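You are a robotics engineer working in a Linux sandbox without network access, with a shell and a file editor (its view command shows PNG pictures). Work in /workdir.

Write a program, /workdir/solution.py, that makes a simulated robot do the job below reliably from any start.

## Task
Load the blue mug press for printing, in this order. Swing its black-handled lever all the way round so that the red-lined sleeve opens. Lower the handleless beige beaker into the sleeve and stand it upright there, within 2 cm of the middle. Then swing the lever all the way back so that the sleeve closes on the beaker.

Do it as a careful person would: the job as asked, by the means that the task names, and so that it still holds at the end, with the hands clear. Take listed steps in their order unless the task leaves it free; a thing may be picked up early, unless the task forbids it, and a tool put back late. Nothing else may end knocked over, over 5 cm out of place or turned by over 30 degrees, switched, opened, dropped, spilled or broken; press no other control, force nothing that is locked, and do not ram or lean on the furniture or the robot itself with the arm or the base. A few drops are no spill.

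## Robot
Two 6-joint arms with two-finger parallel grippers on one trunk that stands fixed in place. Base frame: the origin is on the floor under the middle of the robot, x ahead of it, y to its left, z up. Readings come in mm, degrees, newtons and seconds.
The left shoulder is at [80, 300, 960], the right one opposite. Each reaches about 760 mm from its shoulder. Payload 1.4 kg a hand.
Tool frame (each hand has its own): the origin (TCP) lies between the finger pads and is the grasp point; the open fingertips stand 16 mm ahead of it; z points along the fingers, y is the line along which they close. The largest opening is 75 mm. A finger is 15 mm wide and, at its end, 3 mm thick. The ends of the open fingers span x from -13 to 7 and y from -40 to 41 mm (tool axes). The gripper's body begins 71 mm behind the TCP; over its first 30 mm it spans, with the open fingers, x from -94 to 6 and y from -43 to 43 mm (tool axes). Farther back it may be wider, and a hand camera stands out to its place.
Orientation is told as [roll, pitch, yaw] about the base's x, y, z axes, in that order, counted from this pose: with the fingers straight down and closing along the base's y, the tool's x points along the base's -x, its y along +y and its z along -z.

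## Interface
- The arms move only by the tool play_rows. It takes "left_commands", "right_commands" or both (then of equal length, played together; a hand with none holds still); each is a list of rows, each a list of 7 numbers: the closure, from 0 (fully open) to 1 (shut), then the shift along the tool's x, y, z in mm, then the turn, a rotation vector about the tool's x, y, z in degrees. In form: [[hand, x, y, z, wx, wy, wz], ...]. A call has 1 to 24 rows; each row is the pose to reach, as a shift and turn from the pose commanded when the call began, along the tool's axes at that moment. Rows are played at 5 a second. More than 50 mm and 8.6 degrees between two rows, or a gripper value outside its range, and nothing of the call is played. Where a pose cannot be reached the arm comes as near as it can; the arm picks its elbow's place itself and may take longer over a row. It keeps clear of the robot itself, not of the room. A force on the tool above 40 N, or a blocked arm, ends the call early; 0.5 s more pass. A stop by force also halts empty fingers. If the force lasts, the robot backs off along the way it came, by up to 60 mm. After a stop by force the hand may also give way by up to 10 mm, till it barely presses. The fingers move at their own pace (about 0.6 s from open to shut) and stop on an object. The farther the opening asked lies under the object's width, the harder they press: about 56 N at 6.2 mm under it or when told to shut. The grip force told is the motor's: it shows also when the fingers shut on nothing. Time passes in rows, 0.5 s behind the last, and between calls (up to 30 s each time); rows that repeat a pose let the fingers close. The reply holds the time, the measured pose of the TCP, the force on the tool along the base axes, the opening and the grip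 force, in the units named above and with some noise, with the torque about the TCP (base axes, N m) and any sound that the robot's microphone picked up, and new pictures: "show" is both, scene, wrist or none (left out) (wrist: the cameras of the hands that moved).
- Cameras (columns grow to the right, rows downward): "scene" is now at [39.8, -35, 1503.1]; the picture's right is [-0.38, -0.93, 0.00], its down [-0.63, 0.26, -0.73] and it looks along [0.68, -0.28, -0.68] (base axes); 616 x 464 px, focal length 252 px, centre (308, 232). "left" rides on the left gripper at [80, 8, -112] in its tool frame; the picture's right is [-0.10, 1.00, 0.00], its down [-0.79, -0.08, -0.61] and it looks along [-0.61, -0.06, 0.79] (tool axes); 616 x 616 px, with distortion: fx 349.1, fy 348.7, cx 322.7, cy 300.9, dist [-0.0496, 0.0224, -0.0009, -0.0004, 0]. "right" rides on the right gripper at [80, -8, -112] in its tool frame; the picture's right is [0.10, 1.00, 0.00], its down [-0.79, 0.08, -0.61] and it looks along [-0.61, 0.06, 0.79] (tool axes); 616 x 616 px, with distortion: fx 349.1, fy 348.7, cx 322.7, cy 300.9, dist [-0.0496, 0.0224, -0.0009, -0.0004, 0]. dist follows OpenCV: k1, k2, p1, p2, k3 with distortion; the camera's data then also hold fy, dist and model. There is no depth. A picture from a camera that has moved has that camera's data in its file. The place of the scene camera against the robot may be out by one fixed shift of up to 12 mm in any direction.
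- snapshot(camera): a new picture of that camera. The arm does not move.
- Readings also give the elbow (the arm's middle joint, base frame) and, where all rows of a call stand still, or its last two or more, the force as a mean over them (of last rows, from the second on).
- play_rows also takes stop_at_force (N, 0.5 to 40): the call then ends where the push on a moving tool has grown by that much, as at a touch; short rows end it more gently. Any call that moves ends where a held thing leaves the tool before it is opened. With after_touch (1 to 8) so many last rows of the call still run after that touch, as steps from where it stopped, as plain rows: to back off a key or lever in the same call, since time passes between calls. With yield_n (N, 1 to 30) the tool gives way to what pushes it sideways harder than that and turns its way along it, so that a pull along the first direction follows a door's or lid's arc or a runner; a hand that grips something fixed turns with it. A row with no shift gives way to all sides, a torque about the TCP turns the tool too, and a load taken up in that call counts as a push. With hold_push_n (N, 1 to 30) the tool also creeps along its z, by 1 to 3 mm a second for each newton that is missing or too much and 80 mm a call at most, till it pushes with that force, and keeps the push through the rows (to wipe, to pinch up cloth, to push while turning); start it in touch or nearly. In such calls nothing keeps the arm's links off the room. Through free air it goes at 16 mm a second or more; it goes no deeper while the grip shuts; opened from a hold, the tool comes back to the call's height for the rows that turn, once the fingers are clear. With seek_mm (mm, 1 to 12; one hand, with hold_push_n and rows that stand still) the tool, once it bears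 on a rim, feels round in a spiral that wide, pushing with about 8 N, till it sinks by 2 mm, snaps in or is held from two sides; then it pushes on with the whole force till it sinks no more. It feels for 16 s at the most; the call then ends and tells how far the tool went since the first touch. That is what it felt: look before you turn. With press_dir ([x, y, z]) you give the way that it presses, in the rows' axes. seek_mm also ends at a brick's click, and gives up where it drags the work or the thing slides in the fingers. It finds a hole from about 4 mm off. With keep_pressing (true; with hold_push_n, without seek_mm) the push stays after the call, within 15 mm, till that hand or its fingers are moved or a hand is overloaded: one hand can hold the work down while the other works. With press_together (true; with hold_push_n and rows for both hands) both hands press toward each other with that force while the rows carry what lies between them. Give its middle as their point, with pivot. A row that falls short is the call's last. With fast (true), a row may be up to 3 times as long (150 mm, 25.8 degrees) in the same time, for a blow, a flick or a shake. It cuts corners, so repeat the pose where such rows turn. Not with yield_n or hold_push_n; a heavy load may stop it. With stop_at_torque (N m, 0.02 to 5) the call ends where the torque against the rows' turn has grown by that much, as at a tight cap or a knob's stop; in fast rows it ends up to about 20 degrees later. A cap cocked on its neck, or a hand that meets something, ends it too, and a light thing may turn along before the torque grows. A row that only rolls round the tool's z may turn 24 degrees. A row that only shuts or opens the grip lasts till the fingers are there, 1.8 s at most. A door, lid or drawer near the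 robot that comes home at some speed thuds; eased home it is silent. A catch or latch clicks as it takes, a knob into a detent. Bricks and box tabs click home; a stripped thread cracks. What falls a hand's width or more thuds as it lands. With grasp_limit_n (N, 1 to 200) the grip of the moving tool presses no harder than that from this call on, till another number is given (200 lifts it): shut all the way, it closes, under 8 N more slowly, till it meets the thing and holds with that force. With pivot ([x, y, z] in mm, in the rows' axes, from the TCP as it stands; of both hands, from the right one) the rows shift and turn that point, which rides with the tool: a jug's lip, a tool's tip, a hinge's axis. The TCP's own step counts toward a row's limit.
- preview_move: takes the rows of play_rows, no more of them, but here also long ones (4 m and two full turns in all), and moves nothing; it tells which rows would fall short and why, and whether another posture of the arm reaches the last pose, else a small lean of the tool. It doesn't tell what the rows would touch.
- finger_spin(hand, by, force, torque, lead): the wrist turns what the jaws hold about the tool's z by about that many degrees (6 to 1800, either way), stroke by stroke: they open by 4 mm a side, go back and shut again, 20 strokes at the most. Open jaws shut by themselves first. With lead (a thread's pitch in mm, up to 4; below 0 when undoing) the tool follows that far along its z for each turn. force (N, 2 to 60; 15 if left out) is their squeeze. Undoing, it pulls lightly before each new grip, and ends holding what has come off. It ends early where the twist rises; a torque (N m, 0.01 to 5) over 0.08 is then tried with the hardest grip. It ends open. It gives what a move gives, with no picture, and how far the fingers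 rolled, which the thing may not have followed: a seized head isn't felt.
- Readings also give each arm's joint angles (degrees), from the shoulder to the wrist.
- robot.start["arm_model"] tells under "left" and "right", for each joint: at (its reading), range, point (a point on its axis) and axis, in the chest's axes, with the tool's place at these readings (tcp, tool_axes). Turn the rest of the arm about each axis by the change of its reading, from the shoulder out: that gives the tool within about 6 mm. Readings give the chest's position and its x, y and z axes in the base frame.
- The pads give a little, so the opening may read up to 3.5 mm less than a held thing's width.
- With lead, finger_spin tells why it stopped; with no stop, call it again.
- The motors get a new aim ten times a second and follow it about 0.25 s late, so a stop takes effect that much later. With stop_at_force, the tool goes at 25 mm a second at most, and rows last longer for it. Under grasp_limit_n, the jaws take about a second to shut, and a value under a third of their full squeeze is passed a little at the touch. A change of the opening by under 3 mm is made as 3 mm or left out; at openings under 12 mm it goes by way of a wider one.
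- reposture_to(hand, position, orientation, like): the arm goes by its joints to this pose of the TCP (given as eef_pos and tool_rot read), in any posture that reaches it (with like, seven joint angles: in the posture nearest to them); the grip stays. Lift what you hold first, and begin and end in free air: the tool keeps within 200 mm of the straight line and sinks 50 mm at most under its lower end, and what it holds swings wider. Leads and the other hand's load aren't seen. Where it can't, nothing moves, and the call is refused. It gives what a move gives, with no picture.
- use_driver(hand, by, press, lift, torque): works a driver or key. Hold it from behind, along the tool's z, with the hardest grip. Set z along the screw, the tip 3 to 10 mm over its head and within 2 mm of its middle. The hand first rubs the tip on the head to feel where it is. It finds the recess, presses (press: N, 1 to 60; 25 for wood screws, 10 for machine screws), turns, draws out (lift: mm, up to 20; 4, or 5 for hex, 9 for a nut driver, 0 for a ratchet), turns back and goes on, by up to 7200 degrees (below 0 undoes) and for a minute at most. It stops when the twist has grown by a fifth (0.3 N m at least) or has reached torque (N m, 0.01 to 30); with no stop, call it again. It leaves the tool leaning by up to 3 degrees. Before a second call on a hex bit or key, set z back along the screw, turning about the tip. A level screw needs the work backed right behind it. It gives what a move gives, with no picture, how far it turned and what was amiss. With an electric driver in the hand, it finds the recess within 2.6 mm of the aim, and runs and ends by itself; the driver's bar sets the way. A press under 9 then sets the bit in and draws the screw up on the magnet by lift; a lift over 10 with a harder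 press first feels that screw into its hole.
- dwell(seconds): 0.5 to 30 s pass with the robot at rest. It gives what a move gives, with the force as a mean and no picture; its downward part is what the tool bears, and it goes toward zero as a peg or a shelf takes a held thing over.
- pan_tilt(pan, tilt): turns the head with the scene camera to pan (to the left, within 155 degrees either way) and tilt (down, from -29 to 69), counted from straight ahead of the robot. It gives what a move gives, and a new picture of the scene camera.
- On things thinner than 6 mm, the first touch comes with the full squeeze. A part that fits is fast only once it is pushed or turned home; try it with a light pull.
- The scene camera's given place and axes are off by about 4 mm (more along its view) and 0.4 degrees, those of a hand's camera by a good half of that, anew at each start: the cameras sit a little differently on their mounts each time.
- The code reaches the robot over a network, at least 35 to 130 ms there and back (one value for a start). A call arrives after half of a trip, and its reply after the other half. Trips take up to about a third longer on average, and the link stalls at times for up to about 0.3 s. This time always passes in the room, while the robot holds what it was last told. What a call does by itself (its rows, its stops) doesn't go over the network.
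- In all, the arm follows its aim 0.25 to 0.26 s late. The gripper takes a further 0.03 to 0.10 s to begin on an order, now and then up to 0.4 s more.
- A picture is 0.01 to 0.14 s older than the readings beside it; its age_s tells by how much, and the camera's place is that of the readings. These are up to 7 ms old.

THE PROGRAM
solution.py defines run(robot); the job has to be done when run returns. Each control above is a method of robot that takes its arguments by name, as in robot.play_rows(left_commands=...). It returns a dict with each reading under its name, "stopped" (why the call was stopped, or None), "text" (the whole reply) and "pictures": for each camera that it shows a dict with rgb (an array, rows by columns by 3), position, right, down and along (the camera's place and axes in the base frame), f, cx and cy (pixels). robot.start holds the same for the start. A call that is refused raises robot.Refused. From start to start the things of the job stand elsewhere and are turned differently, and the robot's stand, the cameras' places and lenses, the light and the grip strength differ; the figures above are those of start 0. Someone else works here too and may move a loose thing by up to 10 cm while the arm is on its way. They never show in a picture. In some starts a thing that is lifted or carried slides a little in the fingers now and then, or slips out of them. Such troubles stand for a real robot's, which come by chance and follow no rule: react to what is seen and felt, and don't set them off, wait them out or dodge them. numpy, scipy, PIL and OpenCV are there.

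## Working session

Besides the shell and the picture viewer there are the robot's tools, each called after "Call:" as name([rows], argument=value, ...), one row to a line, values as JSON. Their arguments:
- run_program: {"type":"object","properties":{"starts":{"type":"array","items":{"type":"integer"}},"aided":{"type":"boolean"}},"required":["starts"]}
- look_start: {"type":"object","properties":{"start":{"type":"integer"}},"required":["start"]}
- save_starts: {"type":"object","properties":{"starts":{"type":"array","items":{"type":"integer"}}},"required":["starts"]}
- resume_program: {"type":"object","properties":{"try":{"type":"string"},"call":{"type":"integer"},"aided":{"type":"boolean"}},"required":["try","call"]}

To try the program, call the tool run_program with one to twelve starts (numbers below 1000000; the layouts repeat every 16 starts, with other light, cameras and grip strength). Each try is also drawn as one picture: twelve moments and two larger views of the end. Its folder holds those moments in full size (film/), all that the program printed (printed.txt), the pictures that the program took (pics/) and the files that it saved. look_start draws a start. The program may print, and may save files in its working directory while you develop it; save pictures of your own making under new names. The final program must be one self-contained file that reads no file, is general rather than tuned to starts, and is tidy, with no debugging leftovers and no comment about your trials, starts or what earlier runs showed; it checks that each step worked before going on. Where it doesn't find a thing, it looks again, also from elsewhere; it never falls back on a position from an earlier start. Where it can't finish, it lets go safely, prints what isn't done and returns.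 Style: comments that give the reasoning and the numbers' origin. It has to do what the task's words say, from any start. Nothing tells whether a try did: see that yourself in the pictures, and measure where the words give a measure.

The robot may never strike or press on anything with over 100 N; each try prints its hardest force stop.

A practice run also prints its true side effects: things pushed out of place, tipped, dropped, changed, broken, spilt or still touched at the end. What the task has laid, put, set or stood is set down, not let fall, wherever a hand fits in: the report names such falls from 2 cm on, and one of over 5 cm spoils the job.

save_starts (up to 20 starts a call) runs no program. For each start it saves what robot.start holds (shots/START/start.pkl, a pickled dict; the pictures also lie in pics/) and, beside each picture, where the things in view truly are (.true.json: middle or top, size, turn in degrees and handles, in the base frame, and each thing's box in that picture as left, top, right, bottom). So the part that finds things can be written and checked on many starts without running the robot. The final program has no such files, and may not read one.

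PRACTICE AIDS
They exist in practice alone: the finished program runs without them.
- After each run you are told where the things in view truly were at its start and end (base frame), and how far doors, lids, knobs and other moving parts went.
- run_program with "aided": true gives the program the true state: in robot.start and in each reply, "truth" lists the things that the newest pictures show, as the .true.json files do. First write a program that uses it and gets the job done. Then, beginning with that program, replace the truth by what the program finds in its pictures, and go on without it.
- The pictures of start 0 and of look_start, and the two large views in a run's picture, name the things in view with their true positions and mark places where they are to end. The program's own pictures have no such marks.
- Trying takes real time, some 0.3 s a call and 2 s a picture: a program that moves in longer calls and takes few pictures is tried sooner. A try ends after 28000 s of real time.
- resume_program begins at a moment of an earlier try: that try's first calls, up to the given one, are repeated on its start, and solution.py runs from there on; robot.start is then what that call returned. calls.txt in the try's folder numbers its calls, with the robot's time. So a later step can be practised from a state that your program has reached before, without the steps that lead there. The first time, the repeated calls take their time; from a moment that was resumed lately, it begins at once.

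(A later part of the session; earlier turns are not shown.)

Call:
run_program(starts=[400,401,402,403,404,405,406,407])

```text
start 400: the program ran to its end; ended at 161 s after 89 calls; force stops 0; side effects: none; picture: runs/024_start400/film.png
truly, at the start (base frame, mm): mug press clamp middle [528.0, 8.0, 974.0], turned to 58.0 degrees (shut 0.0, open 58.0); bisque beaker middle [528.0, -220.0, 933.0], turned -39.0 degrees; mug press cradle top [598.0, 0.0, 904.0], turned -90.0 degrees; hardboard place mat middle [513.0, 280.0, 886.0], turned -87.0 degrees; hardboard place mat middle [513.0, 280.0, 882.0], turned -90.0 degrees; heat press heat dial middle [599.0, 465.0, 922.0], turned to 0.0 degrees (shut 0.0, open 180.0); transfer card middle [678.0, 280.0, 883.0], turned -93.0 degrees; transfer card middle [678.0, 280.0, 881.0], turned -90.0 degrees; screen bench fourth unit top drawer middle [617.0, 407.0, 741.0], slid to 0.0 (shut 0.0, open 380.0); mug with transfer middle [668.0, -247.0, 927.0], turned -90.0 degrees; heat press power switch middle [631.0, 480.0, 1015.0], turned to -24.0 degrees (shut -24.0, open 24.0); mug press jaw middle [573.0, 4.0, 949.0], turned to -0.0 degrees (shut 0.0, open 14.0); screen bench fourth unit second drawer middle [617.0, 407.0, 595.0], slid to 0.0 (shut 0.0, open 380.0); heat press middle [698.0, 625.0, 947.0], turned -90.0 degrees; mug press middle [633.0, 0.0, 960.0], turned -90.0 degrees; screen bench fifth unit door middle [449.0, -162.0, 466.0], turned to 0.0 degrees (shut 0.0, open 95.0)
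truly, at the end (base frame, mm): mug press clamp middle [528.0, 8.0, 974.0], turned to 57.9 degrees (shut 0.0, open 58.0); bisque beaker middle [606.0, 2.0, 958.0], turned -50.0 degrees; mug press cradle top [598.0, 0.0, 904.0], turned -90.0 degrees; hardboard place mat middle [513.0, 280.0, 886.0], turned -87.0 degrees; hardboard place mat middle [513.0, 280.0, 882.0], turned -90.0 degrees; heat press power switch middle [631.0, 480.0, 1015.0], turned to -24.0 degrees (shut -24.0, open 24.0); heat press heat dial middle [599.0, 465.0, 922.0], turned to 0.0 degrees (shut 0.0, open 180.0); mug with transfer middle [668.0, -247.0, 927.0], turned -90.0 degrees; transfer card middle [678.0, 280.0, 883.0], turned -93.0 degrees; transfer card middle [678.0, 280.0, 881.0], turned -90.0 degrees
truly, parts that move: mug press clamp turns from 0 (shut) to 58 (open) degrees: 58 at the start, -0 to 58 on the way, 57.9 at the end; heat press heat dial turns from 0 (shut) to 180 (open) degrees: 0 at the start, 0 to 0 on the way, 0 at the end; screen bench fourth unit top drawer slides from 0 (shut) to 380 (open) mm: 0 at the start, 0 to 0 on the way, 0 at the end; heat press power switch turns from -24 (shut) to 24 (open) degrees: -24 at the start, -24 to -24 on the way, -24 at the end; mug press jaw turns from 0 (shut) to 14 (open) degrees: -0 at the start, -0 to 2.7 on the way, 2.6 at the end; screen bench fourth unit second drawer slides from 0 (shut) to 380 (open) mm: 0 at the start, 0 to 0 on the way, 0 at the end; screen bench fifth unit door turns from 0 (shut) to 95 (open) degrees: 0 at the start, 0 to 0 on the way, 0 at the end; mug press power switch turns from -24 (shut) to 24 (open) degrees: -24 at the start, -24 to -24 on the way, -24 at the end
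Done: the beaker stands in the closed sleeve, 9 mm from its middle.

start 401: the program ran to its end; ended at 165 s after 87 calls; force stops 0; side effects: none; picture: runs/024_start401/film.png
truly, at the start (base frame, mm): mug press clamp middle [528.0, -42.0, 974.0], turned to 58.0 degrees (shut 0.0, open 58.0); bisque beaker middle [560.0, -301.0, 933.0], turned 76.0 degrees; mug press cradle top [598.0, -50.0, 904.0], turned -90.0 degrees; hardboard place mat middle [513.0, 230.0, 886.0], turned -87.0 degrees; hardboard place mat middle [513.0, 230.0, 882.0], turned -90.0 degrees; heat press heat dial middle [599.0, 415.0, 922.0], turned to 0.0 degrees (shut 0.0, open 180.0); screen bench fourth unit top drawer middle [617.0, 357.0, 741.0], slid to 0.0 (shut 0.0, open 380.0); mug with transfer middle [668.0, -297.0, 927.0], turned -90.0 degrees; transfer card middle [678.0, 230.0, 883.0], turned -93.0 degrees; transfer card middle [678.0, 230.0, 881.0], turned -90.0 degrees; mug press jaw middle [573.0, -46.0, 949.0], turned to -0.0 degrees (shut 0.0, open 14.0); screen bench fourth unit second drawer middle [617.0, 357.0, 595.0], slid to 0.0 (shut 0.0, open 380.0); mug press middle [633.0, -50.0, 960.0], turned -90.0 degrees; heat press middle [698.0, 575.0, 947.0], turned -90.0 degrees; screen bench fifth unit door middle [449.0, -212.0, 466.0], turned to 0.0 degrees (shut 0.0, open 95.0)
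truly, at the end (base frame, mm): mug press clamp middle [528.0, -42.0, 974.0], turned to 57.9 degrees (shut 0.0, open 58.0); bisque beaker middle [605.0, -50.0, 959.0], turned 69.0 degrees; mug press cradle top [598.0, -50.0, 904.0], turned -90.0 degrees; hardboard place mat middle [513.0, 230.0, 886.0], turned -87.0 degrees; hardboard place mat middle [513.0, 230.0, 882.0], turned -90.0 degrees; heat press heat dial middle [599.0, 415.0, 922.0], turned to 0.0 degrees (shut 0.0, open 180.0); mug with transfer middle [668.0, -297.0, 927.0], turned -90.0 degrees; transfer card middle [678.0, 230.0, 883.0], turned -93.0 degrees; transfer card middle [678.0, 230.0, 881.0], turned -90.0 degrees; mug press jaw middle [570.0, -46.0, 949.0], turned to 2.5 degrees (shut 0.0, open 14.0); heat press hot plate middle [683.0, 620.0, 1117.0], slid to -0.0 (shut 0.0, open 14.0); heat press middle [698.0, 575.0, 947.0], turned -90.0 degrees
truly, parts that move: mug press clamp turns from 0 (shut) to 58 (open) degrees: 58 at the start, -0 to 58 on the way, 57.9 at the end; heat press heat dial turns from 0 (shut) to 180 (open) degrees: 0 at the start, 0 to 0 on the way, 0 at the end; screen bench fourth unit top drawer slides from 0 (shut) to 380 (open) mm: 0 at the start, 0 to 0 on the way, 0 at the end; mug press jaw turns from 0 (shut) to 14 (open) degrees: -0 at the start, -0 to 2.7 on the way, 2.5 at the end; screen bench fourth unit second drawer slides from 0 (shut) to 380 (open) mm: 0 at the start, 0 to 0 on the way, 0 at the end; screen bench fifth unit door turns from 0 (shut) to 95 (open) degrees: 0 at the start, 0 to 0 on the way, 0 at the end; heat press hot plate slides from 0 (shut) to 14 (open) mm: -0 at the start, -0 to -0 on the way, -0 at the end; mug press power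 switch turns from -24 (shut) to 24 (open) degrees: -24 at the start, -24 to -24 on the way, -24 at the end
Done: the beaker stands in the closed sleeve, 5 mm from its middle.

start 402: the program ran to its end; ended at 158 s after 85 calls; force stops 0; side effects: none; picture: runs/024_start402/film.png
truly, at the start (base frame, mm): mug press clamp middle [528.0, 58.0, 974.0], turned to 58.0 degrees (shut 0.0, open 58.0); bisque beaker middle [462.0, -243.0, 933.0], turned 117.0 degrees; mug press cradle top [598.0, 50.0, 904.0], turned -90.0 degrees; hardboard place mat middle [513.0, 330.0, 886.0], turned -87.0 degrees; hardboard place mat middle [513.0, 330.0, 882.0], turned -90.0 degrees; transfer card middle [678.0, 330.0, 883.0], turned -93.0 degrees; transfer card middle [678.0, 330.0, 881.0], turned -90.0 degrees; screen bench fourth unit top drawer middle [617.0, 457.0, 741.0], slid to 0.0 (shut 0.0, open 380.0); mug press jaw middle [573.0, 54.0, 949.0], turned to -0.0 degrees (shut 0.0, open 14.0); heat press power switch middle [631.0, 530.0, 1015.0], turned to -24.0 degrees (shut -24.0, open 24.0); mug with transfer middle [668.0, -197.0, 927.0], turned -90.0 degrees; mug press middle [633.0, 50.0, 960.0], turned -90.0 degrees; screen bench fourth unit second drawer middle [617.0, 457.0, 595.0], slid to 0.0 (shut 0.0, open 380.0)
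truly, at the end (base frame, mm): mug press clamp middle [528.0, 58.0, 974.0], turned to 57.9 degrees (shut 0.0, open 58.0); bisque beaker middle [605.0, 53.0, 958.0], turned 130.0 degrees; hardboard place mat middle [513.0, 330.0, 886.0], turned -87.0 degrees; hardboard place mat middle [513.0, 330.0, 882.0], turned -90.0 degrees; heat press power switch middle [631.0, 530.0, 1015.0], turned to -24.0 degrees (shut -24.0, open 24.0); heat press heat dial middle [599.0, 515.0, 922.0], turned to 0.0 degrees (shut 0.0, open 180.0); transfer card middle [678.0, 330.0, 883.0], turned -93.0 degrees; transfer card middle [678.0, 330.0, 881.0], turned -90.0 degrees; mug press jaw middle [570.0, 55.0, 949.0], turned to 2.9 degrees (shut 0.0, open 14.0); mug with transfer middle [668.0, -197.0, 927.0], turned -90.0 degrees
truly, parts that move: mug press clamp turns from 0 (shut) to 58 (open) degrees: 58 at the start, -0 to 58 on the way, 57.9 at the end; screen bench fourth unit top drawer slides from 0 (shut) to 380 (open) mm: 0 at the start, 0 to 0 on the way, 0 at the end; mug press jaw turns from 0 (shut) to 14 (open) degrees: -0 at the start, -0 to 3 on the way, 2.9 at the end; heat press power switch turns from -24 (shut) to 24 (open) degrees: -24 at the start, -24 to -24 on the way, -24 at the end; screen bench fourth unit second drawer slides from 0 (shut) to 380 (open) mm: 0 at the start, 0 to 0 on the way, 0 at the end; heat press heat dial turns from 0 (shut) to 180 (open) degrees: 0 at the start, 0 to 0 on the way, 0 at the end; mug press power switch turns from -24 (shut) to 24 (open) degrees: -24 at the start, -24 to -24 on the way, -24 at the end
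Done: the beaker stands in the closed sleeve, 9 mm from its middle.

start 403: the program ran to its end; ended at 165 s after 90 calls; force stops 0; side effects: none; picture: runs/024_start403/film.png
truly, at the start (base frame, mm): mug press clamp middle [528.0, 8.0, 974.0], turned to 58.0 degrees (shut 0.0, open 58.0); bisque beaker middle [451.0, -224.0, 933.0], turned -79.0 degrees; mug press cradle top [598.0, 0.0, 904.0], turned -90.0 degrees; hardboard place mat middle [513.0, 280.0, 886.0], turned -87.0 degrees; hardboard place mat middle [513.0, 280.0, 882.0], turned -90.0 degrees; heat press heat dial middle [599.0, 465.0, 922.0], turned to 0.0 degrees (shut 0.0, open 180.0); transfer card middle [678.0, 280.0, 883.0], turned -93.0 degrees; transfer card middle [678.0, 280.0, 881.0], turned -90.0 degrees; screen bench fourth unit top drawer middle [617.0, 407.0, 741.0], slid to 0.0 (shut 0.0, open 380.0); heat press power switch middle [631.0, 480.0, 1015.0], turned to -24.0 degrees (shut -24.0, open 24.0); mug press jaw middle [573.0, 4.0, 949.0], turned to -0.0 degrees (shut 0.0, open 14.0); mug with transfer middle [668.0, -247.0, 927.0], turned -90.0 degrees; screen bench fourth unit second drawer middle [617.0, 407.0, 595.0], slid to 0.0 (shut 0.0, open 380.0); mug press middle [633.0, 0.0, 960.0], turned -90.0 degrees; heat press middle [698.0, 625.0, 947.0], turned -90.0 degrees
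truly, at the end (base frame, mm): mug press clamp middle [528.0, 8.0, 974.0], turned to 57.9 degrees (shut 0.0, open 58.0); bisque beaker middle [605.0, 3.0, 958.0], turned -110.0 degrees; mug press cradle top [598.0, 0.0, 904.0], turned -90.0 degrees; hardboard place mat middle [513.0, 280.0, 886.0], turned -87.0 degrees; hardboard place mat middle [513.0, 280.0, 882.0], turned -90.0 degrees; heat press heat dial middle [599.0, 465.0, 922.0], turned to 0.0 degrees (shut 0.0, open 180.0); mug with transfer middle [668.0, -247.0, 927.0], turned -90.0 degrees; transfer card middle [678.0, 280.0, 883.0], turned -93.0 degrees; transfer card middle [678.0, 280.0, 881.0], turned -90.0 degrees
truly, parts that move: mug press clamp turns from 0 (shut) to 58 (open) degrees: 58 at the start, -0 to 58 on the way, 57.9 at the end; heat press heat dial turns from 0 (shut) to 180 (open) degrees: 0 at the start, 0 to 0 on the way, 0 at the end; screen bench fourth unit top drawer slides from 0 (shut) to 380 (open) mm: 0 at the start, 0 to 0 on the way, 0 at the end; heat press power switch turns from -24 (shut) to 24 (open) degrees: -24 at the start, -24 to -24 on the way, -24 at the end; mug press jaw turns from 0 (shut) to 14 (open) degrees: -0 at the start, -0 to 2.8 on the way, 2.7 at the end; screen bench fourth unit second drawer slides from 0 (shut) to 380 (open) mm: 0 at the start, 0 to 0 on the way, 0 at the end; mug press power switch turns from -24 (shut) to 24 (open) degrees: -24 at the start, -24 to -24 on the way, -24 at the end
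Done: the beaker stands in the closed sleeve, 8 mm from its middle.

start 404: the program ran to its end; ended at 159 s after 92 calls; force stops 0; side effects: none; picture: runs/024_start404/film.png
truly, at the start (base frame, mm): mug press clamp middle [528.0, 58.0, 974.0], turned to 58.0 degrees (shut 0.0, open 58.0); bisque beaker middle [532.0, -163.0, 933.0], turned -40.0 degrees; mug press cradle top [598.0, 50.0, 904.0], turned -90.0 degrees; hardboard place mat middle [513.0, 330.0, 886.0], turned -87.0 degrees; hardboard place mat middle [513.0, 330.0, 882.0], turned -90.0 degrees; transfer card middle [678.0, 330.0, 883.0], turned -93.0 degrees; mug with transfer middle [668.0, -197.0, 927.0], turned -90.0 degrees; screen bench fourth unit top drawer middle [617.0, 457.0, 741.0], slid to 0.0 (shut 0.0, open 380.0); mug press jaw middle [573.0, 54.0, 949.0], turned to -0.0 degrees (shut 0.0, open 14.0); mug press middle [633.0, 50.0, 960.0], turned -90.0 degrees; screen bench fourth unit second drawer middle [617.0, 457.0, 595.0], slid to 0.0 (shut 0.0, open 380.0)
truly, at the end (base frame, mm): mug press clamp middle [528.0, 58.0, 974.0], turned to 57.9 degrees (shut 0.0, open 58.0); bisque beaker middle [607.0, 53.0, 959.0], turned -5.0 degrees; hardboard place mat middle [513.0, 330.0, 886.0], turned -87.0 degrees; hardboard place mat middle [513.0, 330.0, 882.0], turned -90.0 degrees; heat press heat dial middle [599.0, 515.0, 922.0], turned to 0.0 degrees (shut 0.0, open 180.0); transfer card middle [678.0, 330.0, 883.0], turned -93.0 degrees; transfer card middle [678.0, 330.0, 881.0], turned -90.0 degrees; mug press jaw middle [571.0, 54.0, 949.0], turned to 2.0 degrees (shut 0.0, open 14.0); mug with transfer middle [668.0, -197.0,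 927.0], turned -90.0 degrees
truly, parts that move: mug press clamp turns from 0 (shut) to 58 (open) degrees: 58 at the start, -0 to 58 on the way, 57.9 at the end; screen bench fourth unit top drawer slides from 0 (shut) to 380 (open) mm: 0 at the start, 0 to 0 on the way, 0 at the end; mug press jaw turns from 0 (shut) to 14 (open) degrees: -0 at the start, -0 to 2 on the way, 2 at the end; screen bench fourth unit second drawer slides from 0 (shut) to 380 (open) mm: 0 at the start, 0 to 0 on the way, 0 at the end; heat press heat dial turns from 0 (shut) to 180 (open) degrees: 0 at the start, 0 to 0 on the way, 0 at the end; mug press power switch turns from -24 (shut) to 24 (open) degrees: -24 at the start, -24 to -24 on the way, -24 at the end
Done: the beaker stands in the closed sleeve, 10 mm from its middle.

start 405: the program ran to its end; ended at 245 s after 138 calls; force stops 0; side effects: none; picture: runs/024_start405/film.png
truly, at the start (base frame, mm): mug press clamp middle [578.0, 158.0, 974.0], turned to 58.0 degrees (shut 0.0, open 58.0); bisque beaker middle [560.0, -136.0, 933.0], turned 95.0 degrees; hardboard place mat middle [563.0, 430.0, 886.0], turned -87.0 degrees; hardboard place mat middle [563.0, 430.0, 882.0], turned -90.0 degrees; mug press jaw middle [623.0, 154.0, 949.0], turned to -0.0 degrees (shut 0.0, open 14.0); transfer card middle [728.0, 430.0, 883.0], turned -93.0 degrees; transfer card middle [728.0, 430.0, 881.0], turned -90.0 degrees; mug press middle [683.0, 150.0, 960.0], turned -90.0 degrees; mug with transfer middle [718.0, -97.0, 927.0], turned -90.0 degrees; screen bench fourth unit top drawer middle [667.0, 557.0, 741.0], slid to 0.0 (shut 0.0, open 380.0); heat press heat dial middle [649.0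, 615.0, 922.0], turned to 0.0 degrees (shut 0.0, open 180.0)
truly, at the end (base frame, mm): mug press clamp middle [578.0, 158.0, 974.0], turned to 57.9 degrees (shut 0.0, open 58.0); bisque beaker middle [656.0, 152.0, 958.0], turned 112.0 degrees; hardboard place mat middle [563.0, 430.0, 886.0], turned -87.0 degrees; hardboard place mat middle [563.0, 430.0, 882.0], turned -90.0 degrees; mug press jaw middle [621.0, 154.0, 949.0], turned to 2.3 degrees (shut 0.0, open 14.0)
truly, parts that move: mug press clamp turns from 0 (shut) to 58 (open) degrees: 58 at the start, -0 to 58 on the way, 57.9 at the end; mug press jaw turns from 0 (shut) to 14 (open) degrees: -0 at the start, -0 to 2.4 on the way, 2.3 at the end; screen bench fourth unit top drawer slides from 0 (shut) to 380 (open) mm: 0 at the start, 0 to 0 on the way, 0 at the end; heat press heat dial turns from 0 (shut) to 180 (open) degrees: 0 at the start, 0 to 0 on the way, 0 at the end; mug press power switch turns from -24 (shut) to 24 (open) degrees: -24 at the start, -24 to -24 on the way, -24 at the end
Done: the beaker stands in the closed sleeve, 7 mm from its middle.

start 406: the program ran to its end; ended at 198 s after 111 calls; force stops 0; side effects: none; picture: runs/024_start406/film.png
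truly, at the start (base frame, mm): mug press clamp middle [528.0, 58.0, 974.0], turned to 58.0 degrees (shut 0.0, open 58.0); bisque beaker middle [548.0, -207.0, 933.0], turned 11.0 degrees; mug press cradle top [598.0, 50.0, 904.0], turned -90.0 degrees; hardboard place mat middle [513.0, 330.0, 886.0], turned -87.0 degrees; hardboard place mat middle [513.0, 330.0, 882.0], turned -90.0 degrees; transfer card middle [678.0, 330.0, 883.0], turned -93.0 degrees; transfer card middle [678.0, 330.0, 881.0], turned -90.0 degrees; mug with transfer middle [668.0, -197.0, 927.0], turned -90.0 degrees; screen bench fourth unit top drawer middle [617.0, 457.0, 741.0], slid to 0.0 (shut 0.0, open 380.0); mug press jaw middle [573.0, 54.0, 949.0], turned to -0.0 degrees (shut 0.0, open 14.0); heat press power switch middle [631.0, 530.0, 1015.0], turned to -24.0 degrees (shut -24.0, open 24.0); mug press middle [633.0, 50.0, 960.0], turned -90.0 degrees; screen bench fourth unit second drawer middle [617.0, 457.0, 595.0], slid to 0.0 (shut 0.0, open 380.0)
truly, at the end (base frame, mm): mug press clamp middle [528.0, 58.0, 974.0], turned to 57.9 degrees (shut 0.0, open 58.0); bisque beaker middle [607.0, 52.0, 959.0], turned 55.0 degrees; hardboard place mat middle [513.0, 330.0, 886.0], turned -87.0 degrees; hardboard place mat middle [513.0, 330.0, 882.0], turned -90.0 degrees; heat press heat dial middle [599.0, 515.0, 922.0], turned to 0.0 degrees (shut 0.0, open 180.0); transfer card middle [678.0, 330.0, 883.0], turned -93.0 degrees; transfer card middle [678.0, 330.0, 881.0], turned -90.0 degrees; mug press jaw middle [571.0, 54.0, 949.0], turned to 2.1 degrees (shut 0.0, open 14.0); mug with transfer middle [668.0, -197.0, 927.0], turned -90.0 degrees
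truly, parts that move: mug press clamp turns from 0 (shut) to 58 (open) degrees: 58 at the start, -0 to 58 on the way, 57.9 at the end; screen bench fourth unit top drawer slides from 0 (shut) to 380 (open) mm: 0 at the start, 0 to 0 on the way, 0 at the end; mug press jaw turns from 0 (shut) to 14 (open) degrees: -0 at the start, -0 to 2.1 on the way, 2.1 at the end; heat press power switch turns from -24 (shut) to 24 (open) degrees: -24 at the start, -24 to -24 on the way, -24 at the end; screen bench fourth unit second drawer slides from 0 (shut) to 380 (open) mm: 0 at the start, 0 to 0 on the way, 0 at the end; heat press heat dial turns from 0 (shut) to 180 (open) degrees: 0 at the start, 0 to 0 on the way, 0 at the end; mug press power switch turns from -24 (shut) to 24 (open) degrees: -24 at the start, -24 to -24 on the way, -24 at the end
Done: the beaker stands in the closed sleeve, 10 mm from its middle.

start 407: the program ran to its end; ended at 148 s after 81 calls; force stops 0; side effects: none; picture: runs/024_start407/film.png
truly, at the start (base frame, mm): mug press clamp middle [578.0, 158.0, 974.0], turned to 58.0 degrees (shut 0.0, open 58.0); bisque beaker middle [572.0, -141.0, 933.0], turned -2.0 degrees; mug press cradle top [648.0, 150.0, 904.0], turned -90.0 degrees; hardboard place mat middle [563.0, 430.0, 886.0], turned -87.0 degrees; hardboard place mat middle [563.0, 430.0, 882.0], turned -90.0 degrees; mug press jaw middle [623.0, 154.0, 949.0], turned to -0.0 degrees (shut 0.0, open 14.0); transfer card middle [728.0, 430.0, 883.0], turned -93.0 degrees; transfer card middle [728.0, 430.0, 881.0], turned -90.0 degrees; mug press middle [683.0, 150.0, 960.0], turned -90.0 degrees; mug with transfer middle [718.0, -97.0,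 927.0], turned -90.0 degrees; screen bench fourth unit top drawer middle [667.0, 557.0, 741.0], slid to 0.0 (shut 0.0, open 380.0)
truly, at the end (base frame, mm): mug press clamp middle [578.0, 158.0, 974.0], turned to 57.9 degrees (shut 0.0, open 58.0); bisque beaker middle [656.0, 152.0, 958.0], turned 51.0 degrees; hardboard place mat middle [563.0, 430.0, 886.0], turned -87.0 degrees; hardboard place mat middle [563.0, 430.0, 882.0], turned -90.0 degrees; mug press jaw middle [620.0, 154.0, 949.0], turned to 2.3 degrees (shut 0.0, open 14.0)
truly, parts that move: mug press clamp turns from 0 (shut) to 58 (open) degrees: 58 at the start, -0 to 58 on the way, 57.9 at the end; mug press jaw turns from 0 (shut) to 14 (open) degrees: -0 at the start, -0 to 2.4 on the way, 2.3 at the end; screen bench fourth unit top drawer slides from 0 (shut) to 380 (open) mm: 0 at the start, 0 to 0 on the way, 0 at the end; mug press power switch turns from -24 (shut) to 24 (open) degrees: -24 at the start, -24 to -24 on the way, -24 at the end
Done: the beaker stands in the closed sleeve, 7 mm from its middle.
```

View /workdir/runs/024_start405/film.png

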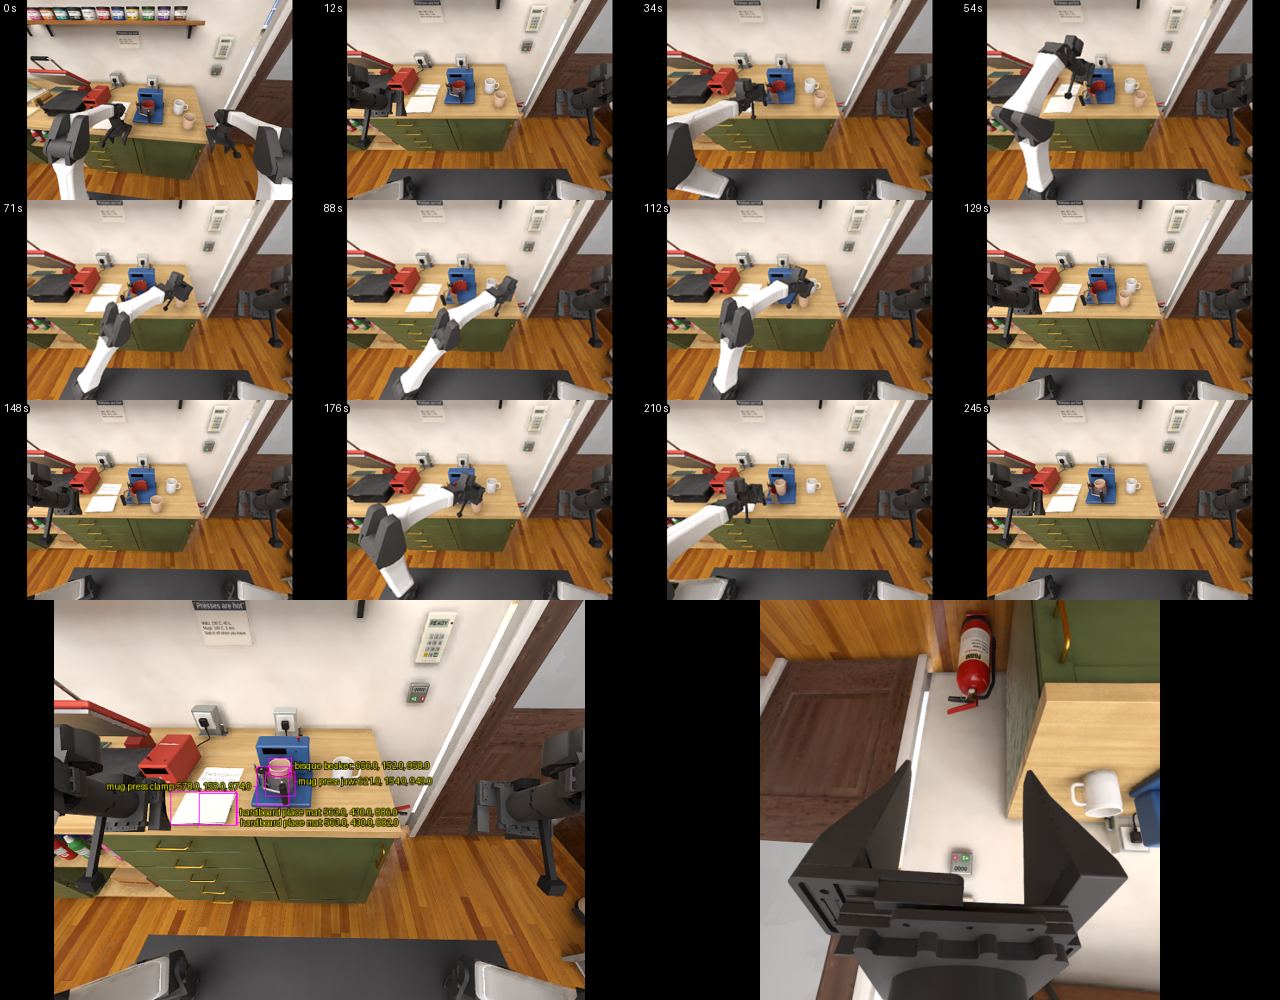

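Call:
run_program(starts=[408,409,410,411,412,413,414,415])

```text
start 408: the program ran to its end; ended at 207 s after 119 calls; force stops 0; side effects: none; picture: runs/025_start408/film.png
truly, at the start (base frame, mm): mug press clamp middle [528.0, -42.0, 974.0], turned to 58.0 degrees (shut 0.0, open 58.0); bisque beaker middle [511.0, -326.0, 933.0], turned 55.0 degrees; mug press cradle top [598.0, -50.0, 904.0], turned -90.0 degrees; hardboard place mat middle [513.0, 230.0, 886.0], turned -87.0 degrees; hardboard place mat middle [513.0, 230.0, 882.0], turned -90.0 degrees; heat press heat dial middle [599.0, 415.0, 922.0], turned to 0.0 degrees (shut 0.0, open 180.0); screen bench fourth unit top drawer middle [617.0, 357.0, 741.0], slid to 0.0 (shut 0.0, open 380.0); transfer card middle [678.0, 230.0, 883.0], turned -93.0 degrees; transfer card middle [678.0, 230.0, 881.0], turned -90.0 degrees; mug with transfer middle [668.0, -297.0, 927.0], turned -90.0 degrees; screen bench fourth unit second drawer middle [617.0, 357.0, 595.0], slid to 0.0 (shut 0.0, open 380.0); mug press jaw middle [573.0, -46.0, 949.0], turned to -0.0 degrees (shut 0.0, open 14.0); heat press middle [698.0, 575.0, 947.0], turned -90.0 degrees
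truly, at the end (base frame, mm): mug press clamp middle [528.0, -42.0, 974.0], turned to 57.9 degrees (shut 0.0, open 58.0); bisque beaker middle [604.0, -47.0, 959.0], turned 71.0 degrees; mug press cradle top [598.0, -50.0, 904.0], turned -90.0 degrees; hardboard place mat middle [513.0, 230.0, 886.0], turned -87.0 degrees; hardboard place mat middle [513.0, 230.0, 882.0], turned -90.0 degrees; heat press power switch middle [631.0, 430.0, 1015.0], turned to -24.0 degrees (shut -24.0, open 24.0); heat press heat dial middle [599.0, 415.0, 922.0], turned to 0.0 degrees (shut 0.0, open 180.0); mug with transfer middle [668.0, -297.0, 927.0], turned -90.0 degrees; mug press jaw middle [570.0, -46.0, 949.0], turned to 2.6 degrees (shut 0.0, open 14.0); transfer card middle [678.0, 230.0, 883.0], turned -93.0 degrees; transfer card middle [678.0, 230.0, 881.0], turned -90.0 degrees; heat press hot plate middle [683.0, 620.0, 1117.0], slid to -0.0 (shut 0.0, open 14.0)
truly, parts that move: mug press clamp turns from 0 (shut) to 58 (open) degrees: 58 at the start, -0 to 58 on the way, 57.9 at the end; heat press heat dial turns from 0 (shut) to 180 (open) degrees: 0 at the start, 0 to 0 on the way, 0 at the end; screen bench fourth unit top drawer slides from 0 (shut) to 380 (open) mm: 0 at the start, 0 to 0 on the way, 0 at the end; screen bench fourth unit second drawer slides from 0 (shut) to 380 (open) mm: 0 at the start, 0 to 0 on the way, 0 at the end; mug press jaw turns from 0 (shut) to 14 (open) degrees: -0 at the start, -0 to 2.8 on the way, 2.6 at the end; heat press hot plate slides from 0 (shut) to 14 (open) mm: -0 at the start, -0 to -0 on the way, -0 at the end; mug press power switch turns from -24 (shut) to 24 (open) degrees: -24 at the start, -24 to -24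 on the way, -24 at the end; heat press power switch turns from -24 (shut) to 24 (open) degrees: -24 at the start, -24 to -24 on the way, -24 at the end
Done: the beaker stands in the closed sleeve, 5 mm from its middle.

start 409: the program ran to its end; ended at 167 s after 87 calls; force stops 0; side effects: none; picture: runs/025_start409/film.png
truly, at the start (base frame, mm): mug press clamp middle [528.0, 8.0, 974.0], turned to 58.0 degrees (shut 0.0, open 58.0); bisque beaker middle [500.0, -188.0, 933.0], turned 48.0 degrees; hardboard place mat middle [513.0, 280.0, 886.0], turned -87.0 degrees; hardboard place mat middle [513.0, 280.0, 882.0], turned -90.0 degrees; heat press heat dial middle [599.0, 465.0, 922.0], turned to 0.0 degrees (shut 0.0, open 180.0); transfer card middle [678.0, 280.0, 883.0], turned -93.0 degrees; transfer card middle [678.0, 280.0, 881.0], turned -90.0 degrees; mug with transfer middle [668.0, -247.0, 927.0], turned -90.0 degrees; screen bench fourth unit top drawer middle [617.0, 407.0, 741.0], slid to 0.0 (shut 0.0, open 380.0); mug press jaw middle [573.0, 4.0, 949.0], turned to -0.0 degrees (shut 0.0, open 14.0); screen bench fourth unit second drawer middle [617.0, 407.0, 595.0], slid to 0.0 (shut 0.0, open 380.0); mug press middle [633.0, 0.0, 960.0], turned -90.0 degrees; heat press middle [698.0, 625.0, 947.0], turned -90.0 degrees; screen bench fifth unit door middle [449.0, -162.0, 466.0], turned to 0.0 degrees (shut 0.0, open 95.0)
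truly, at the end (base frame, mm): mug press clamp middle [528.0, 8.0, 974.0], turned to 57.9 degrees (shut 0.0, open 58.0); bisque beaker middle [605.0, 3.0, 958.0], turned 72.0 degrees; mug press cradle top [598.0, 0.0, 904.0], turned -90.0 degrees; hardboard place mat middle [513.0, 280.0, 886.0], turned -87.0 degrees; hardboard place mat middle [513.0, 280.0, 882.0], turned -90.0 degrees; heat press power switch middle [631.0, 480.0, 1015.0], turned to -24.0 degrees (shut -24.0, open 24.0); heat press heat dial middle [599.0, 465.0, 922.0], turned to 0.0 degrees (shut 0.0, open 180.0); mug with transfer middle [668.0, -247.0, 927.0], turned -90.0 degrees; transfer card middle [678.0, 280.0, 883.0], turned -93.0 degrees; transfer card middle [678.0, 280.0, 881.0], turned -90.0 degrees
truly, parts that move: mug press clamp turns from 0 (shut) to 58 (open) degrees: 58 at the start, -0 to 58 on the way, 57.9 at the end; heat press heat dial turns from 0 (shut) to 180 (open) degrees: 0 at the start, 0 to 0 on the way, 0 at the end; screen bench fourth unit top drawer slides from 0 (shut) to 380 (open) mm: 0 at the start, 0 to 0 on the way, 0 at the end; mug press jaw turns from 0 (shut) to 14 (open) degrees: -0 at the start, -0 to 2.7 on the way, 2.6 at the end; screen bench fourth unit second drawer slides from 0 (shut) to 380 (open) mm: 0 at the start, 0 to 0 on the way, 0 at the end; screen bench fifth unit door turns from 0 (shut) to 95 (open) degrees: 0 at the start, 0 to 0 on the way, 0 at the end; heat press power switch turns from -24 (shut) to 24 (open) degrees: -24 at the start, -24 to -24 on the way, -24 at the end; mug press power switch turns from -24 (shut) to 24 (open) degrees: -24 at the start, -24 to -24 on the way, -24 at the end
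Done: the beaker stands in the closed sleeve, 10 mm from its middle.

start 410: the program ran to its end; ended at 168 s after 88 calls; force stops 0; side effects: none; picture: runs/025_start410/film.png
truly, at the start (base frame, mm): mug press clamp middle [528.0, 8.0, 974.0], turned to 58.0 degrees (shut 0.0, open 58.0); bisque beaker middle [468.0, -271.0, 933.0], turned 32.0 degrees; mug press cradle top [598.0, 0.0, 904.0], turned -90.0 degrees; hardboard place mat middle [513.0, 280.0, 886.0], turned -87.0 degrees; hardboard place mat middle [513.0, 280.0, 882.0], turned -90.0 degrees; heat press heat dial middle [599.0, 465.0, 922.0], turned to 0.0 degrees (shut 0.0, open 180.0); transfer card middle [678.0, 280.0, 883.0], turned -93.0 degrees; transfer card middle [678.0, 280.0, 881.0], turned -90.0 degrees; screen bench fourth unit top drawer middle [617.0, 407.0, 741.0], slid to 0.0 (shut 0.0, open 380.0); mug press jaw middle [573.0, 4.0, 949.0], turned to -0.0 degrees (shut 0.0, open 14.0); mug with transfer middle [668.0, -247.0, 927.0], turned -90.0 degrees; screen bench fourth unit second drawer middle [617.0, 407.0, 595.0], slid to 0.0 (shut 0.0, open 380.0); mug press middle [633.0, 0.0, 960.0], turned -90.0 degrees; heat press middle [698.0, 625.0, 947.0], turned -90.0 degrees
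truly, at the end (base frame, mm): mug press clamp middle [528.0, 8.0, 974.0], turned to 57.9 degrees (shut 0.0, open 58.0); bisque beaker middle [605.0, 3.0, 958.0], turned 9.0 degrees; mug press cradle top [598.0, 0.0, 904.0], turned -90.0 degrees; hardboard place mat middle [513.0, 280.0, 886.0], turned -87.0 degrees; hardboard place mat middle [513.0, 280.0, 882.0], turned -90.0 degrees; heat press power switch middle [631.0, 480.0, 1015.0], turned to -24.0 degrees (shut -24.0, open 24.0); heat press heat dial middle [599.0, 465.0, 922.0], turned to 0.0 degrees (shut 0.0, open 180.0); mug with transfer middle [668.0, -247.0, 927.0], turned -90.0 degrees; transfer card middle [678.0, 280.0, 883.0], turned -93.0 degrees; transfer card middle [678.0, 280.0, 881.0], turned -90.0 degrees
truly, parts that move: mug press clamp turns from 0 (shut) to 58 (open) degrees: 58 at the start, -0 to 58 on the way, 57.9 at the end; heat press heat dial turns from 0 (shut) to 180 (open) degrees: 0 at the start, 0 to 0 on the way, 0 at the end; screen bench fourth unit top drawer slides from 0 (shut) to 380 (open) mm: 0 at the start, 0 to 0 on the way, 0 at the end; mug press jaw turns from 0 (shut) to 14 (open) degrees: -0 at the start, -0 to 3.1 on the way, 2.9 at the end; screen bench fourth unit second drawer slides from 0 (shut) to 380 (open) mm: 0 at the start, 0 to 0 on the way, 0 at the end; mug press power switch turns from -24 (shut) to 24 (open) degrees: -24 at the start, -24 to -24 on the way, -24 at the end; heat press power switch turns from -24 (shut) to 24 (open) degrees: -24 at the start, -24 to -24 on the way, -24 at the end
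Done: the beaker stands in the closed sleeve, 7 mm from its middle.

start 411: the program ran to its end; ended at 251 s after 132 calls; force stops 0; side effects: none; picture: runs/025_start411/film.png
truly, at the start (base frame, mm): mug press clamp middle [578.0, 158.0, 974.0], turned to 58.0 degrees (shut 0.0, open 58.0); bisque beaker middle [607.0, -72.0, 933.0], turned 170.0 degrees; mug press cradle top [648.0, 150.0, 904.0], turned -90.0 degrees; hardboard place mat middle [563.0, 430.0, 886.0], turned -87.0 degrees; hardboard place mat middle [563.0, 430.0, 882.0], turned -90.0 degrees; mug press jaw middle [623.0, 154.0, 949.0], turned to -0.0 degrees (shut 0.0, open 14.0); transfer card middle [728.0, 430.0, 883.0], turned -93.0 degrees; transfer card middle [728.0, 430.0, 881.0], turned -90.0 degrees; mug press middle [683.0, 150.0, 960.0], turned -90.0 degrees; mug with transfer middle [718.0, -97.0, 927.0], turned -90.0 degrees; screen bench fourth unit top drawer middle [667.0, 557.0, 741.0], slid to 0.0 (shut 0.0, open 380.0)
truly, at the end (base frame, mm): mug press clamp middle [578.0, 158.0, 974.0], turned to 57.9 degrees (shut 0.0, open 58.0); bisque beaker middle [657.0, 152.0, 959.0], turned -126.0 degrees; hardboard place mat middle [563.0, 430.0, 886.0], turned -87.0 degrees; hardboard place mat middle [563.0, 430.0, 882.0], turned -90.0 degrees; mug press jaw middle [621.0, 154.0, 949.0], turned to 2.1 degrees (shut 0.0, open 14.0)
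truly, parts that move: mug press clamp turns from 0 (shut) to 58 (open) degrees: 58 at the start, -0 to 58 on the way, 57.9 at the end; mug press jaw turns from 0 (shut) to 14 (open) degrees: -0 at the start, -0 to 2.2 on the way, 2.1 at the end; screen bench fourth unit top drawer slides from 0 (shut) to 380 (open) mm: 0 at the start, 0 to 0 on the way, 0 at the end; mug press power switch turns from -24 (shut) to 24 (open) degrees: -24 at the start, -24 to -24 on the way, -24 at the end; heat press heat dial turns from 0 (shut) to 180 (open) degrees: 0 at the start, 0 to 0 on the way, 0 at the end
Done: the beaker stands in the closed sleeve, 8 mm from its middle.

start 412: the program ran to its end; ended at 167 s after 95 calls; force stops 0; side effects: none; picture: runs/025_start412/film.png
truly, at the start (base frame, mm): mug press clamp middle [578.0, 158.0, 974.0], turned to 58.0 degrees (shut 0.0, open 58.0); bisque beaker middle [589.0, -104.0, 933.0], turned 90.0 degrees; mug press cradle top [648.0, 150.0, 904.0], turned -90.0 degrees; hardboard place mat middle [563.0, 430.0, 886.0], turned -87.0 degrees; hardboard place mat middle [563.0, 430.0, 882.0], turned -90.0 degrees; mug press jaw middle [623.0, 154.0, 949.0], turned to -0.0 degrees (shut 0.0, open 14.0); transfer card middle [728.0, 430.0, 883.0], turned -93.0 degrees; transfer card middle [728.0, 430.0, 881.0], turned -90.0 degrees; mug press middle [683.0, 150.0, 960.0], turned -90.0 degrees; mug with transfer middle [718.0, -97.0, 927.0], turned -90.0 degrees; screen bench fourth unit top drawer middle [667.0, 557.0, 741.0], slid to 0.0 (shut 0.0, open 380.0)
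truly, at the end (base frame, mm): mug press clamp middle [578.0, 158.0, 974.0], turned to 57.9 degrees (shut 0.0, open 58.0); bisque beaker middle [656.0, 152.0, 958.0], turned 110.0 degrees; hardboard place mat middle [563.0, 430.0, 886.0], turned -87.0 degrees; hardboard place mat middle [563.0, 430.0, 882.0], turned -90.0 degrees; mug press jaw middle [621.0, 154.0, 949.0], turned to 2.3 degrees (shut 0.0, open 14.0)
truly, parts that move: mug press clamp turns from 0 (shut) to 58 (open) degrees: 58 at the start, -0 to 58 on the way, 57.9 at the end; mug press jaw turns from 0 (shut) to 14 (open) degrees: -0 at the start, -0 to 2.4 on the way, 2.3 at the end; screen bench fourth unit top drawer slides from 0 (shut) to 380 (open) mm: 0 at the start, 0 to 0 on the way, 0 at the end; mug press power switch turns from -24 (shut) to 24 (open) degrees: -24 at the start, -24 to -24 on the way, -24 at the end
Done: the beaker stands in the closed sleeve, 7 mm from its middle.

start 413: the program ran to its end; ended at 172 s after 86 calls; force stops 0; side effects: none; picture: runs/025_start413/film.png
truly, at the start (base frame, mm): mug press clamp middle [528.0, 8.0, 974.0], turned to 58.0 degrees (shut 0.0, open 58.0); bisque beaker middle [484.0, -250.0, 933.0], turned -116.0 degrees; mug press cradle top [598.0, 0.0, 904.0], turned -90.0 degrees; hardboard place mat middle [513.0, 280.0, 886.0], turned -87.0 degrees; hardboard place mat middle [513.0, 280.0, 882.0], turned -90.0 degrees; heat press heat dial middle [599.0, 465.0, 922.0], turned to 0.0 degrees (shut 0.0, open 180.0); transfer card middle [678.0, 280.0, 883.0], turned -93.0 degrees; transfer card middle [678.0, 280.0, 881.0], turned -90.0 degrees; screen bench fourth unit top drawer middle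 [617.0, 407.0, 741.0], slid to 0.0 (shut 0.0, open 380.0); mug press jaw middle [573.0, 4.0, 949.0], turned to -0.0 degrees (shut 0.0, open 14.0); mug with transfer middle [668.0, -247.0, 927.0], turned -90.0 degrees; screen bench fourth unit second drawer middle [617.0, 407.0, 595.0], slid to 0.0 (shut 0.0, open 380.0); mug press middle [633.0, 0.0, 960.0], turned -90.0 degrees; heat press middle [698.0, 625.0, 947.0], turned -90.0 degrees
truly, at the end (base frame, mm): mug press clamp middle [528.0, 8.0, 974.0], turned to 57.9 degrees (shut 0.0, open 58.0); bisque beaker middle [605.0, 3.0, 958.0], turned -48.0 degrees; mug press cradle top [598.0, 0.0, 904.0], turned -90.0 degrees; hardboard place mat middle [513.0, 280.0, 886.0], turned -87.0 degrees; hardboard place mat middle [513.0, 280.0, 882.0], turned -90.0 degrees; heat press power switch middle [631.0, 480.0, 1015.0], turned to -24.0 degrees (shut -24.0, open 24.0); heat press heat dial middle [599.0, 465.0, 922.0], turned to 0.0 degrees (shut 0.0, open 180.0); mug with transfer middle [668.0, -247.0, 927.0], turned -90.0 degrees; transfer card middle [678.0, 280.0, 883.0], turned -93.0 degrees; transfer card middle [678.0, 280.0, 881.0], turned -90.0 degrees
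truly, parts that move: mug press clamp turns from 0 (shut) to 58 (open) degrees: 58 at the start, -0 to 58 on the way, 57.9 at the end; heat press heat dial turns from 0 (shut) to 180 (open) degrees: 0 at the start, 0 to 0 on the way, 0 at the end; screen bench fourth unit top drawer slides from 0 (shut) to 380 (open) mm: 0 at the start, 0 to 0 on the way, 0 at the end; mug press jaw turns from 0 (shut) to 14 (open) degrees: -0 at the start, -0 to 2.7 on the way, 2.6 at the end; screen bench fourth unit second drawer slides from 0 (shut) to 380 (open) mm: 0 at the start, 0 to 0 on the way, 0 at the end; mug press power switch turns from -24 (shut) to 24 (open) degrees: -24 at the start, -24 to -24 on the way, -24 at the end; heat press power switch turns from -24 (shut) to 24 (open) degrees: -24 at the start, -24 to -24 on the way, -24 at the end
Done: the beaker stands in the closed sleeve, 8 mm from its middle.

start 414: the program ran to its end; ended at 150 s after 80 calls; force stops 0; side effects: none; picture: runs/025_start414/film.png
truly, at the start (base frame, mm): mug press clamp middle [578.0, 158.0, 974.0], turned to 58.0 degrees (shut 0.0, open 58.0); bisque beaker middle [550.0, -124.0, 933.0], turned -97.0 degrees; hardboard place mat middle [563.0, 430.0, 886.0], turned -87.0 degrees; hardboard place mat middle [563.0, 430.0, 882.0], turned -90.0 degrees; mug press jaw middle [623.0, 154.0, 949.0], turned to -0.0 degrees (shut 0.0, open 14.0); transfer card middle [728.0, 430.0, 883.0], turned -93.0 degrees; transfer card middle [728.0, 430.0, 881.0], turned -90.0 degrees; mug press middle [683.0, 150.0, 960.0], turned -90.0 degrees; mug with transfer middle [718.0, -97.0, 927.0], turned -90.0 degrees; screen bench fourth unit top drawer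 middle [667.0, 557.0, 741.0], slid to 0.0 (shut 0.0, open 380.0); heat press heat dial middle [649.0, 615.0, 922.0], turned to 0.0 degrees (shut 0.0, open 180.0)
truly, at the end (base frame, mm): mug press clamp middle [578.0, 158.0, 974.0], turned to 57.9 degrees (shut 0.0, open 58.0); bisque beaker middle [657.0, 152.0, 959.0], turned -64.0 degrees; hardboard place mat middle [563.0, 430.0, 886.0], turned -87.0 degrees; hardboard place mat middle [563.0, 430.0, 882.0], turned -90.0 degrees; mug press jaw middle [621.0, 154.0, 949.0], turned to 2.1 degrees (shut 0.0, open 14.0)
truly, parts that move: mug press clamp turns from 0 (shut) to 58 (open) degrees: 58 at the start, -0 to 58 on the way, 57.9 at the end; mug press jaw turns from 0 (shut) to 14 (open) degrees: -0 at the start, -0 to 2.1 on the way, 2.1 at the end; screen bench fourth unit top drawer slides from 0 (shut) to 380 (open) mm: 0 at the start, 0 to 0 on the way, 0 at the end; heat press heat dial turns from 0 (shut) to 180 (open) degrees: 0 at the start, 0 to 0 on the way, 0 at the end; mug press power switch turns from -24 (shut) to 24 (open) degrees: -24 at the start, -24 to -24 on the way, -24 at the end; heat press power switch turns from -24 (shut) to 24 (open) degrees: -24 at the start, -24 to -24 on the way, -24 at the end
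Done: the beaker stands in the closed sleeve, 9 mm from its middle.

start 415: the program ran to its end; ended at 174 s after 93 calls; force stops 0; side effects: none; picture: runs/025_start415/film.png
truly, at the start (base frame, mm): mug press clamp middle [528.0, -42.0, 974.0], turned to 58.0 degrees (shut 0.0, open 58.0); bisque beaker middle [454.0, -140.0, 933.0], turned -91.0 degrees; hardboard place mat middle [513.0, 230.0, 886.0], turned -87.0 degrees; hardboard place mat middle [513.0, 230.0, 882.0], turned -90.0 degrees; heat press heat dial middle [599.0, 415.0, 922.0], turned to 0.0 degrees (shut 0.0, open 180.0); mug with transfer middle [668.0, -297.0, 927.0], turned -90.0 degrees; screen bench fourth unit top drawer middle [617.0, 357.0, 741.0], slid to 0.0 (shut 0.0, open 380.0); transfer card middle [678.0, 230.0, 883.0], turned -93.0 degrees; transfer card middle [678.0, 230.0, 881.0], turned -90.0 degrees; mug press jaw middle [573.0, -46.0, 949.0], turned to -0.0 degrees (shut 0.0, open 14.0); screen bench fourth unit second drawer middle [617.0, 357.0, 595.0], slid to 0.0 (shut 0.0, open 380.0); mug press middle [633.0, -50.0, 960.0], turned -90.0 degrees; heat press middle [698.0, 575.0, 947.0], turned -90.0 degrees; screen bench fifth unit door middle [449.0, -212.0, 466.0], turned to 0.0 degrees (shut 0.0, open 95.0)
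truly, at the end (base frame, mm): mug press clamp middle [528.0, -42.0, 974.0], turned to 57.9 degrees (shut 0.0, open 58.0); bisque beaker middle [604.0, -47.0, 959.0], turned -109.0 degrees; mug press cradle top [598.0, -50.0, 904.0], turned -90.0 degrees; hardboard place mat middle [513.0, 230.0, 886.0], turned -87.0 degrees; hardboard place mat middle [513.0, 230.0, 882.0], turned -90.0 degrees; heat press power switch middle [631.0, 430.0, 1015.0], turned to -24.0 degrees (shut -24.0, open 24.0); heat press heat dial middle [599.0, 415.0, 922.0], turned to 0.0 degrees (shut 0.0, open 180.0); mug with transfer middle [668.0, -297.0, 927.0], turned -90.0 degrees; mug press jaw middle [570.0, -46.0, 949.0], turned to 2.6 degrees (shut 0.0, open 14.0); heat press hot plate middle [683.0, 620.0, 1117.0], slid to -0.0 (shut 0.0, open 14.0); transfer card middle [678.0, 230.0, 883.0], turned -93.0 degrees; transfer card middle [678.0, 230.0, 881.0], turned -90.0 degrees
truly, parts that move: mug press clamp turns from 0 (shut) to 58 (open) degrees: 58 at the start, -0 to 58 on the way, 57.9 at the end; heat press heat dial turns from 0 (shut) to 180 (open) degrees: 0 at the start, 0 to 0 on the way, 0 at the end; screen bench fourth unit top drawer slides from 0 (shut) to 380 (open) mm: 0 at the start, 0 to 0 on the way, 0 at the end; mug press jaw turns from 0 (shut) to 14 (open) degrees: -0 at the start, -0 to 2.7 on the way, 2.6 at the end; screen bench fourth unit second drawer slides from 0 (shut) to 380 (open) mm: 0 at the start, 0 to 0 on the way, 0 at the end; screen bench fifth unit door turns from 0 (shut) to 95 (open) degrees: 0 at the start, 0 to 0 on the way, 0 at the end; heat press hot plate slides from 0 (shut) to 14 (open) mm: -0 at the start, -0 to -0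 on the way, -0 at the end; mug press power switch turns from -24 (shut) to 24 (open) degrees: -24 at the start, -24 to -24 on the way, -24 at the end
Done: the beaker stands in the closed sleeve, 6 mm from its middle.
```

```bash
cd /workdir/runs; ls 025_start411 025_start411/pics | head -80; for d in 024_start40* 025_start4*; do echo $d pan_tilts: $(grep -c pan_tilt $d/calls.txt) $(grep pan_tilt $d/calls.txt | awk '{printf "%s@%s ", $1, $2}'); done; head -c 1200 025_start411/pics/$(ls 025_start411/pics | grep json | sed -n 10p)
```

```text
025_start411:
calls.txt
film
film.png
pics
printed.txt
solution.py

025_start411/pics:
000_left.json
000_left.png
000_right.json
000_right.png
000_scene.json
000_scene.png
007_scene.json
007_scene.png
009_left.json
009_left.png
012_left.json
012_left.png
029_left.json
029_left.png
032_scene.json
032_scene.png
035_right.json
035_right.png
037_right.json
037_right.png
040_right.json
040_right.png
042_right.json
042_right.png
048_right.json
048_right.png
051_right.json
051_right.png
055_right.json
055_right.png
061_scene.json
061_scene.png
063_right.json
063_right.png
069_scene.json
069_scene.png
071_right.json
071_right.png
077_scene.json
077_scene.png
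079_right.json
079_right.png
082_right.json
082_right.png
087_right.json
087_right.png
091_right.json
091_right.png
096_scene.json
096_scene.png
098_left.json
098_left.png
101_left.json
101_left.png
105_left.json
105_left.png
109_left.json
109_left.png
113_left.json
113_left.png
116_left.json
116_left.png
119_left.json
119_left.png
121_left.json
121_left.png
123_left.json
123_left.png
138_left.json
138_left.png
142_left.json
024_start400 pan_tilts: 2 5@12.0 24@51.6
024_start401 pan_tilts: 2 5@12.1 24@54.2
024_start402 pan_tilts: 2 5@11.9 23@51.3
024_start403 pan_tilts: 2 5@12.0 24@52.8
024_start404 pan_tilts: 2 5@11.9 23@50.8
024_start405 pan_tilts: 4 5@12.3 26@59.6 75@129.2 83@148.3
024_start406 pan_tilts: 3 5@12.2 24@52.3 59@105.1
024_start407 pan_tilts: 2 5@12.1 24@51.7
025_start408 pan_tilts: 4 5@11.9 24@52.3 34@72.4 65@115.1
025_start409 pan_tilts: 3 5@12.0 24@52.8 32@71.7
025_start410 pan_tilts: 2 5@12.3 24@52.9
025_start411 pan_tilts: 6 5@12.5 24@52.8 47@91.8 53@107.2 59@122.6 75@151.0
025_start412 pan_tilts: 2 5@12.0 24@52.1
025_start413 pan_tilts: 3 5@12.4 24@54.1 32@72.9
025_start414 pan_tilts: 2 5@12.0 24@51.7
025_start415 pan_tilts: 3 5@11.9 25@53.6 33@72.0
{"position": [406.1, -39.1, 1109.5], "right": [-0.6496, 0.7565, -0.0762], "down": [-0.0393, 0.0666, 0.997], "along": [0.7593, 0.6507, -0.0135], "f": 349.1, "cx": 322.7, "cy": 300.9, "fy": 348.7, "dist": [-0.0496, 0.0224, -0.0009, -0.0004, 0], "model": "radial", "age_s": 0.043}
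```

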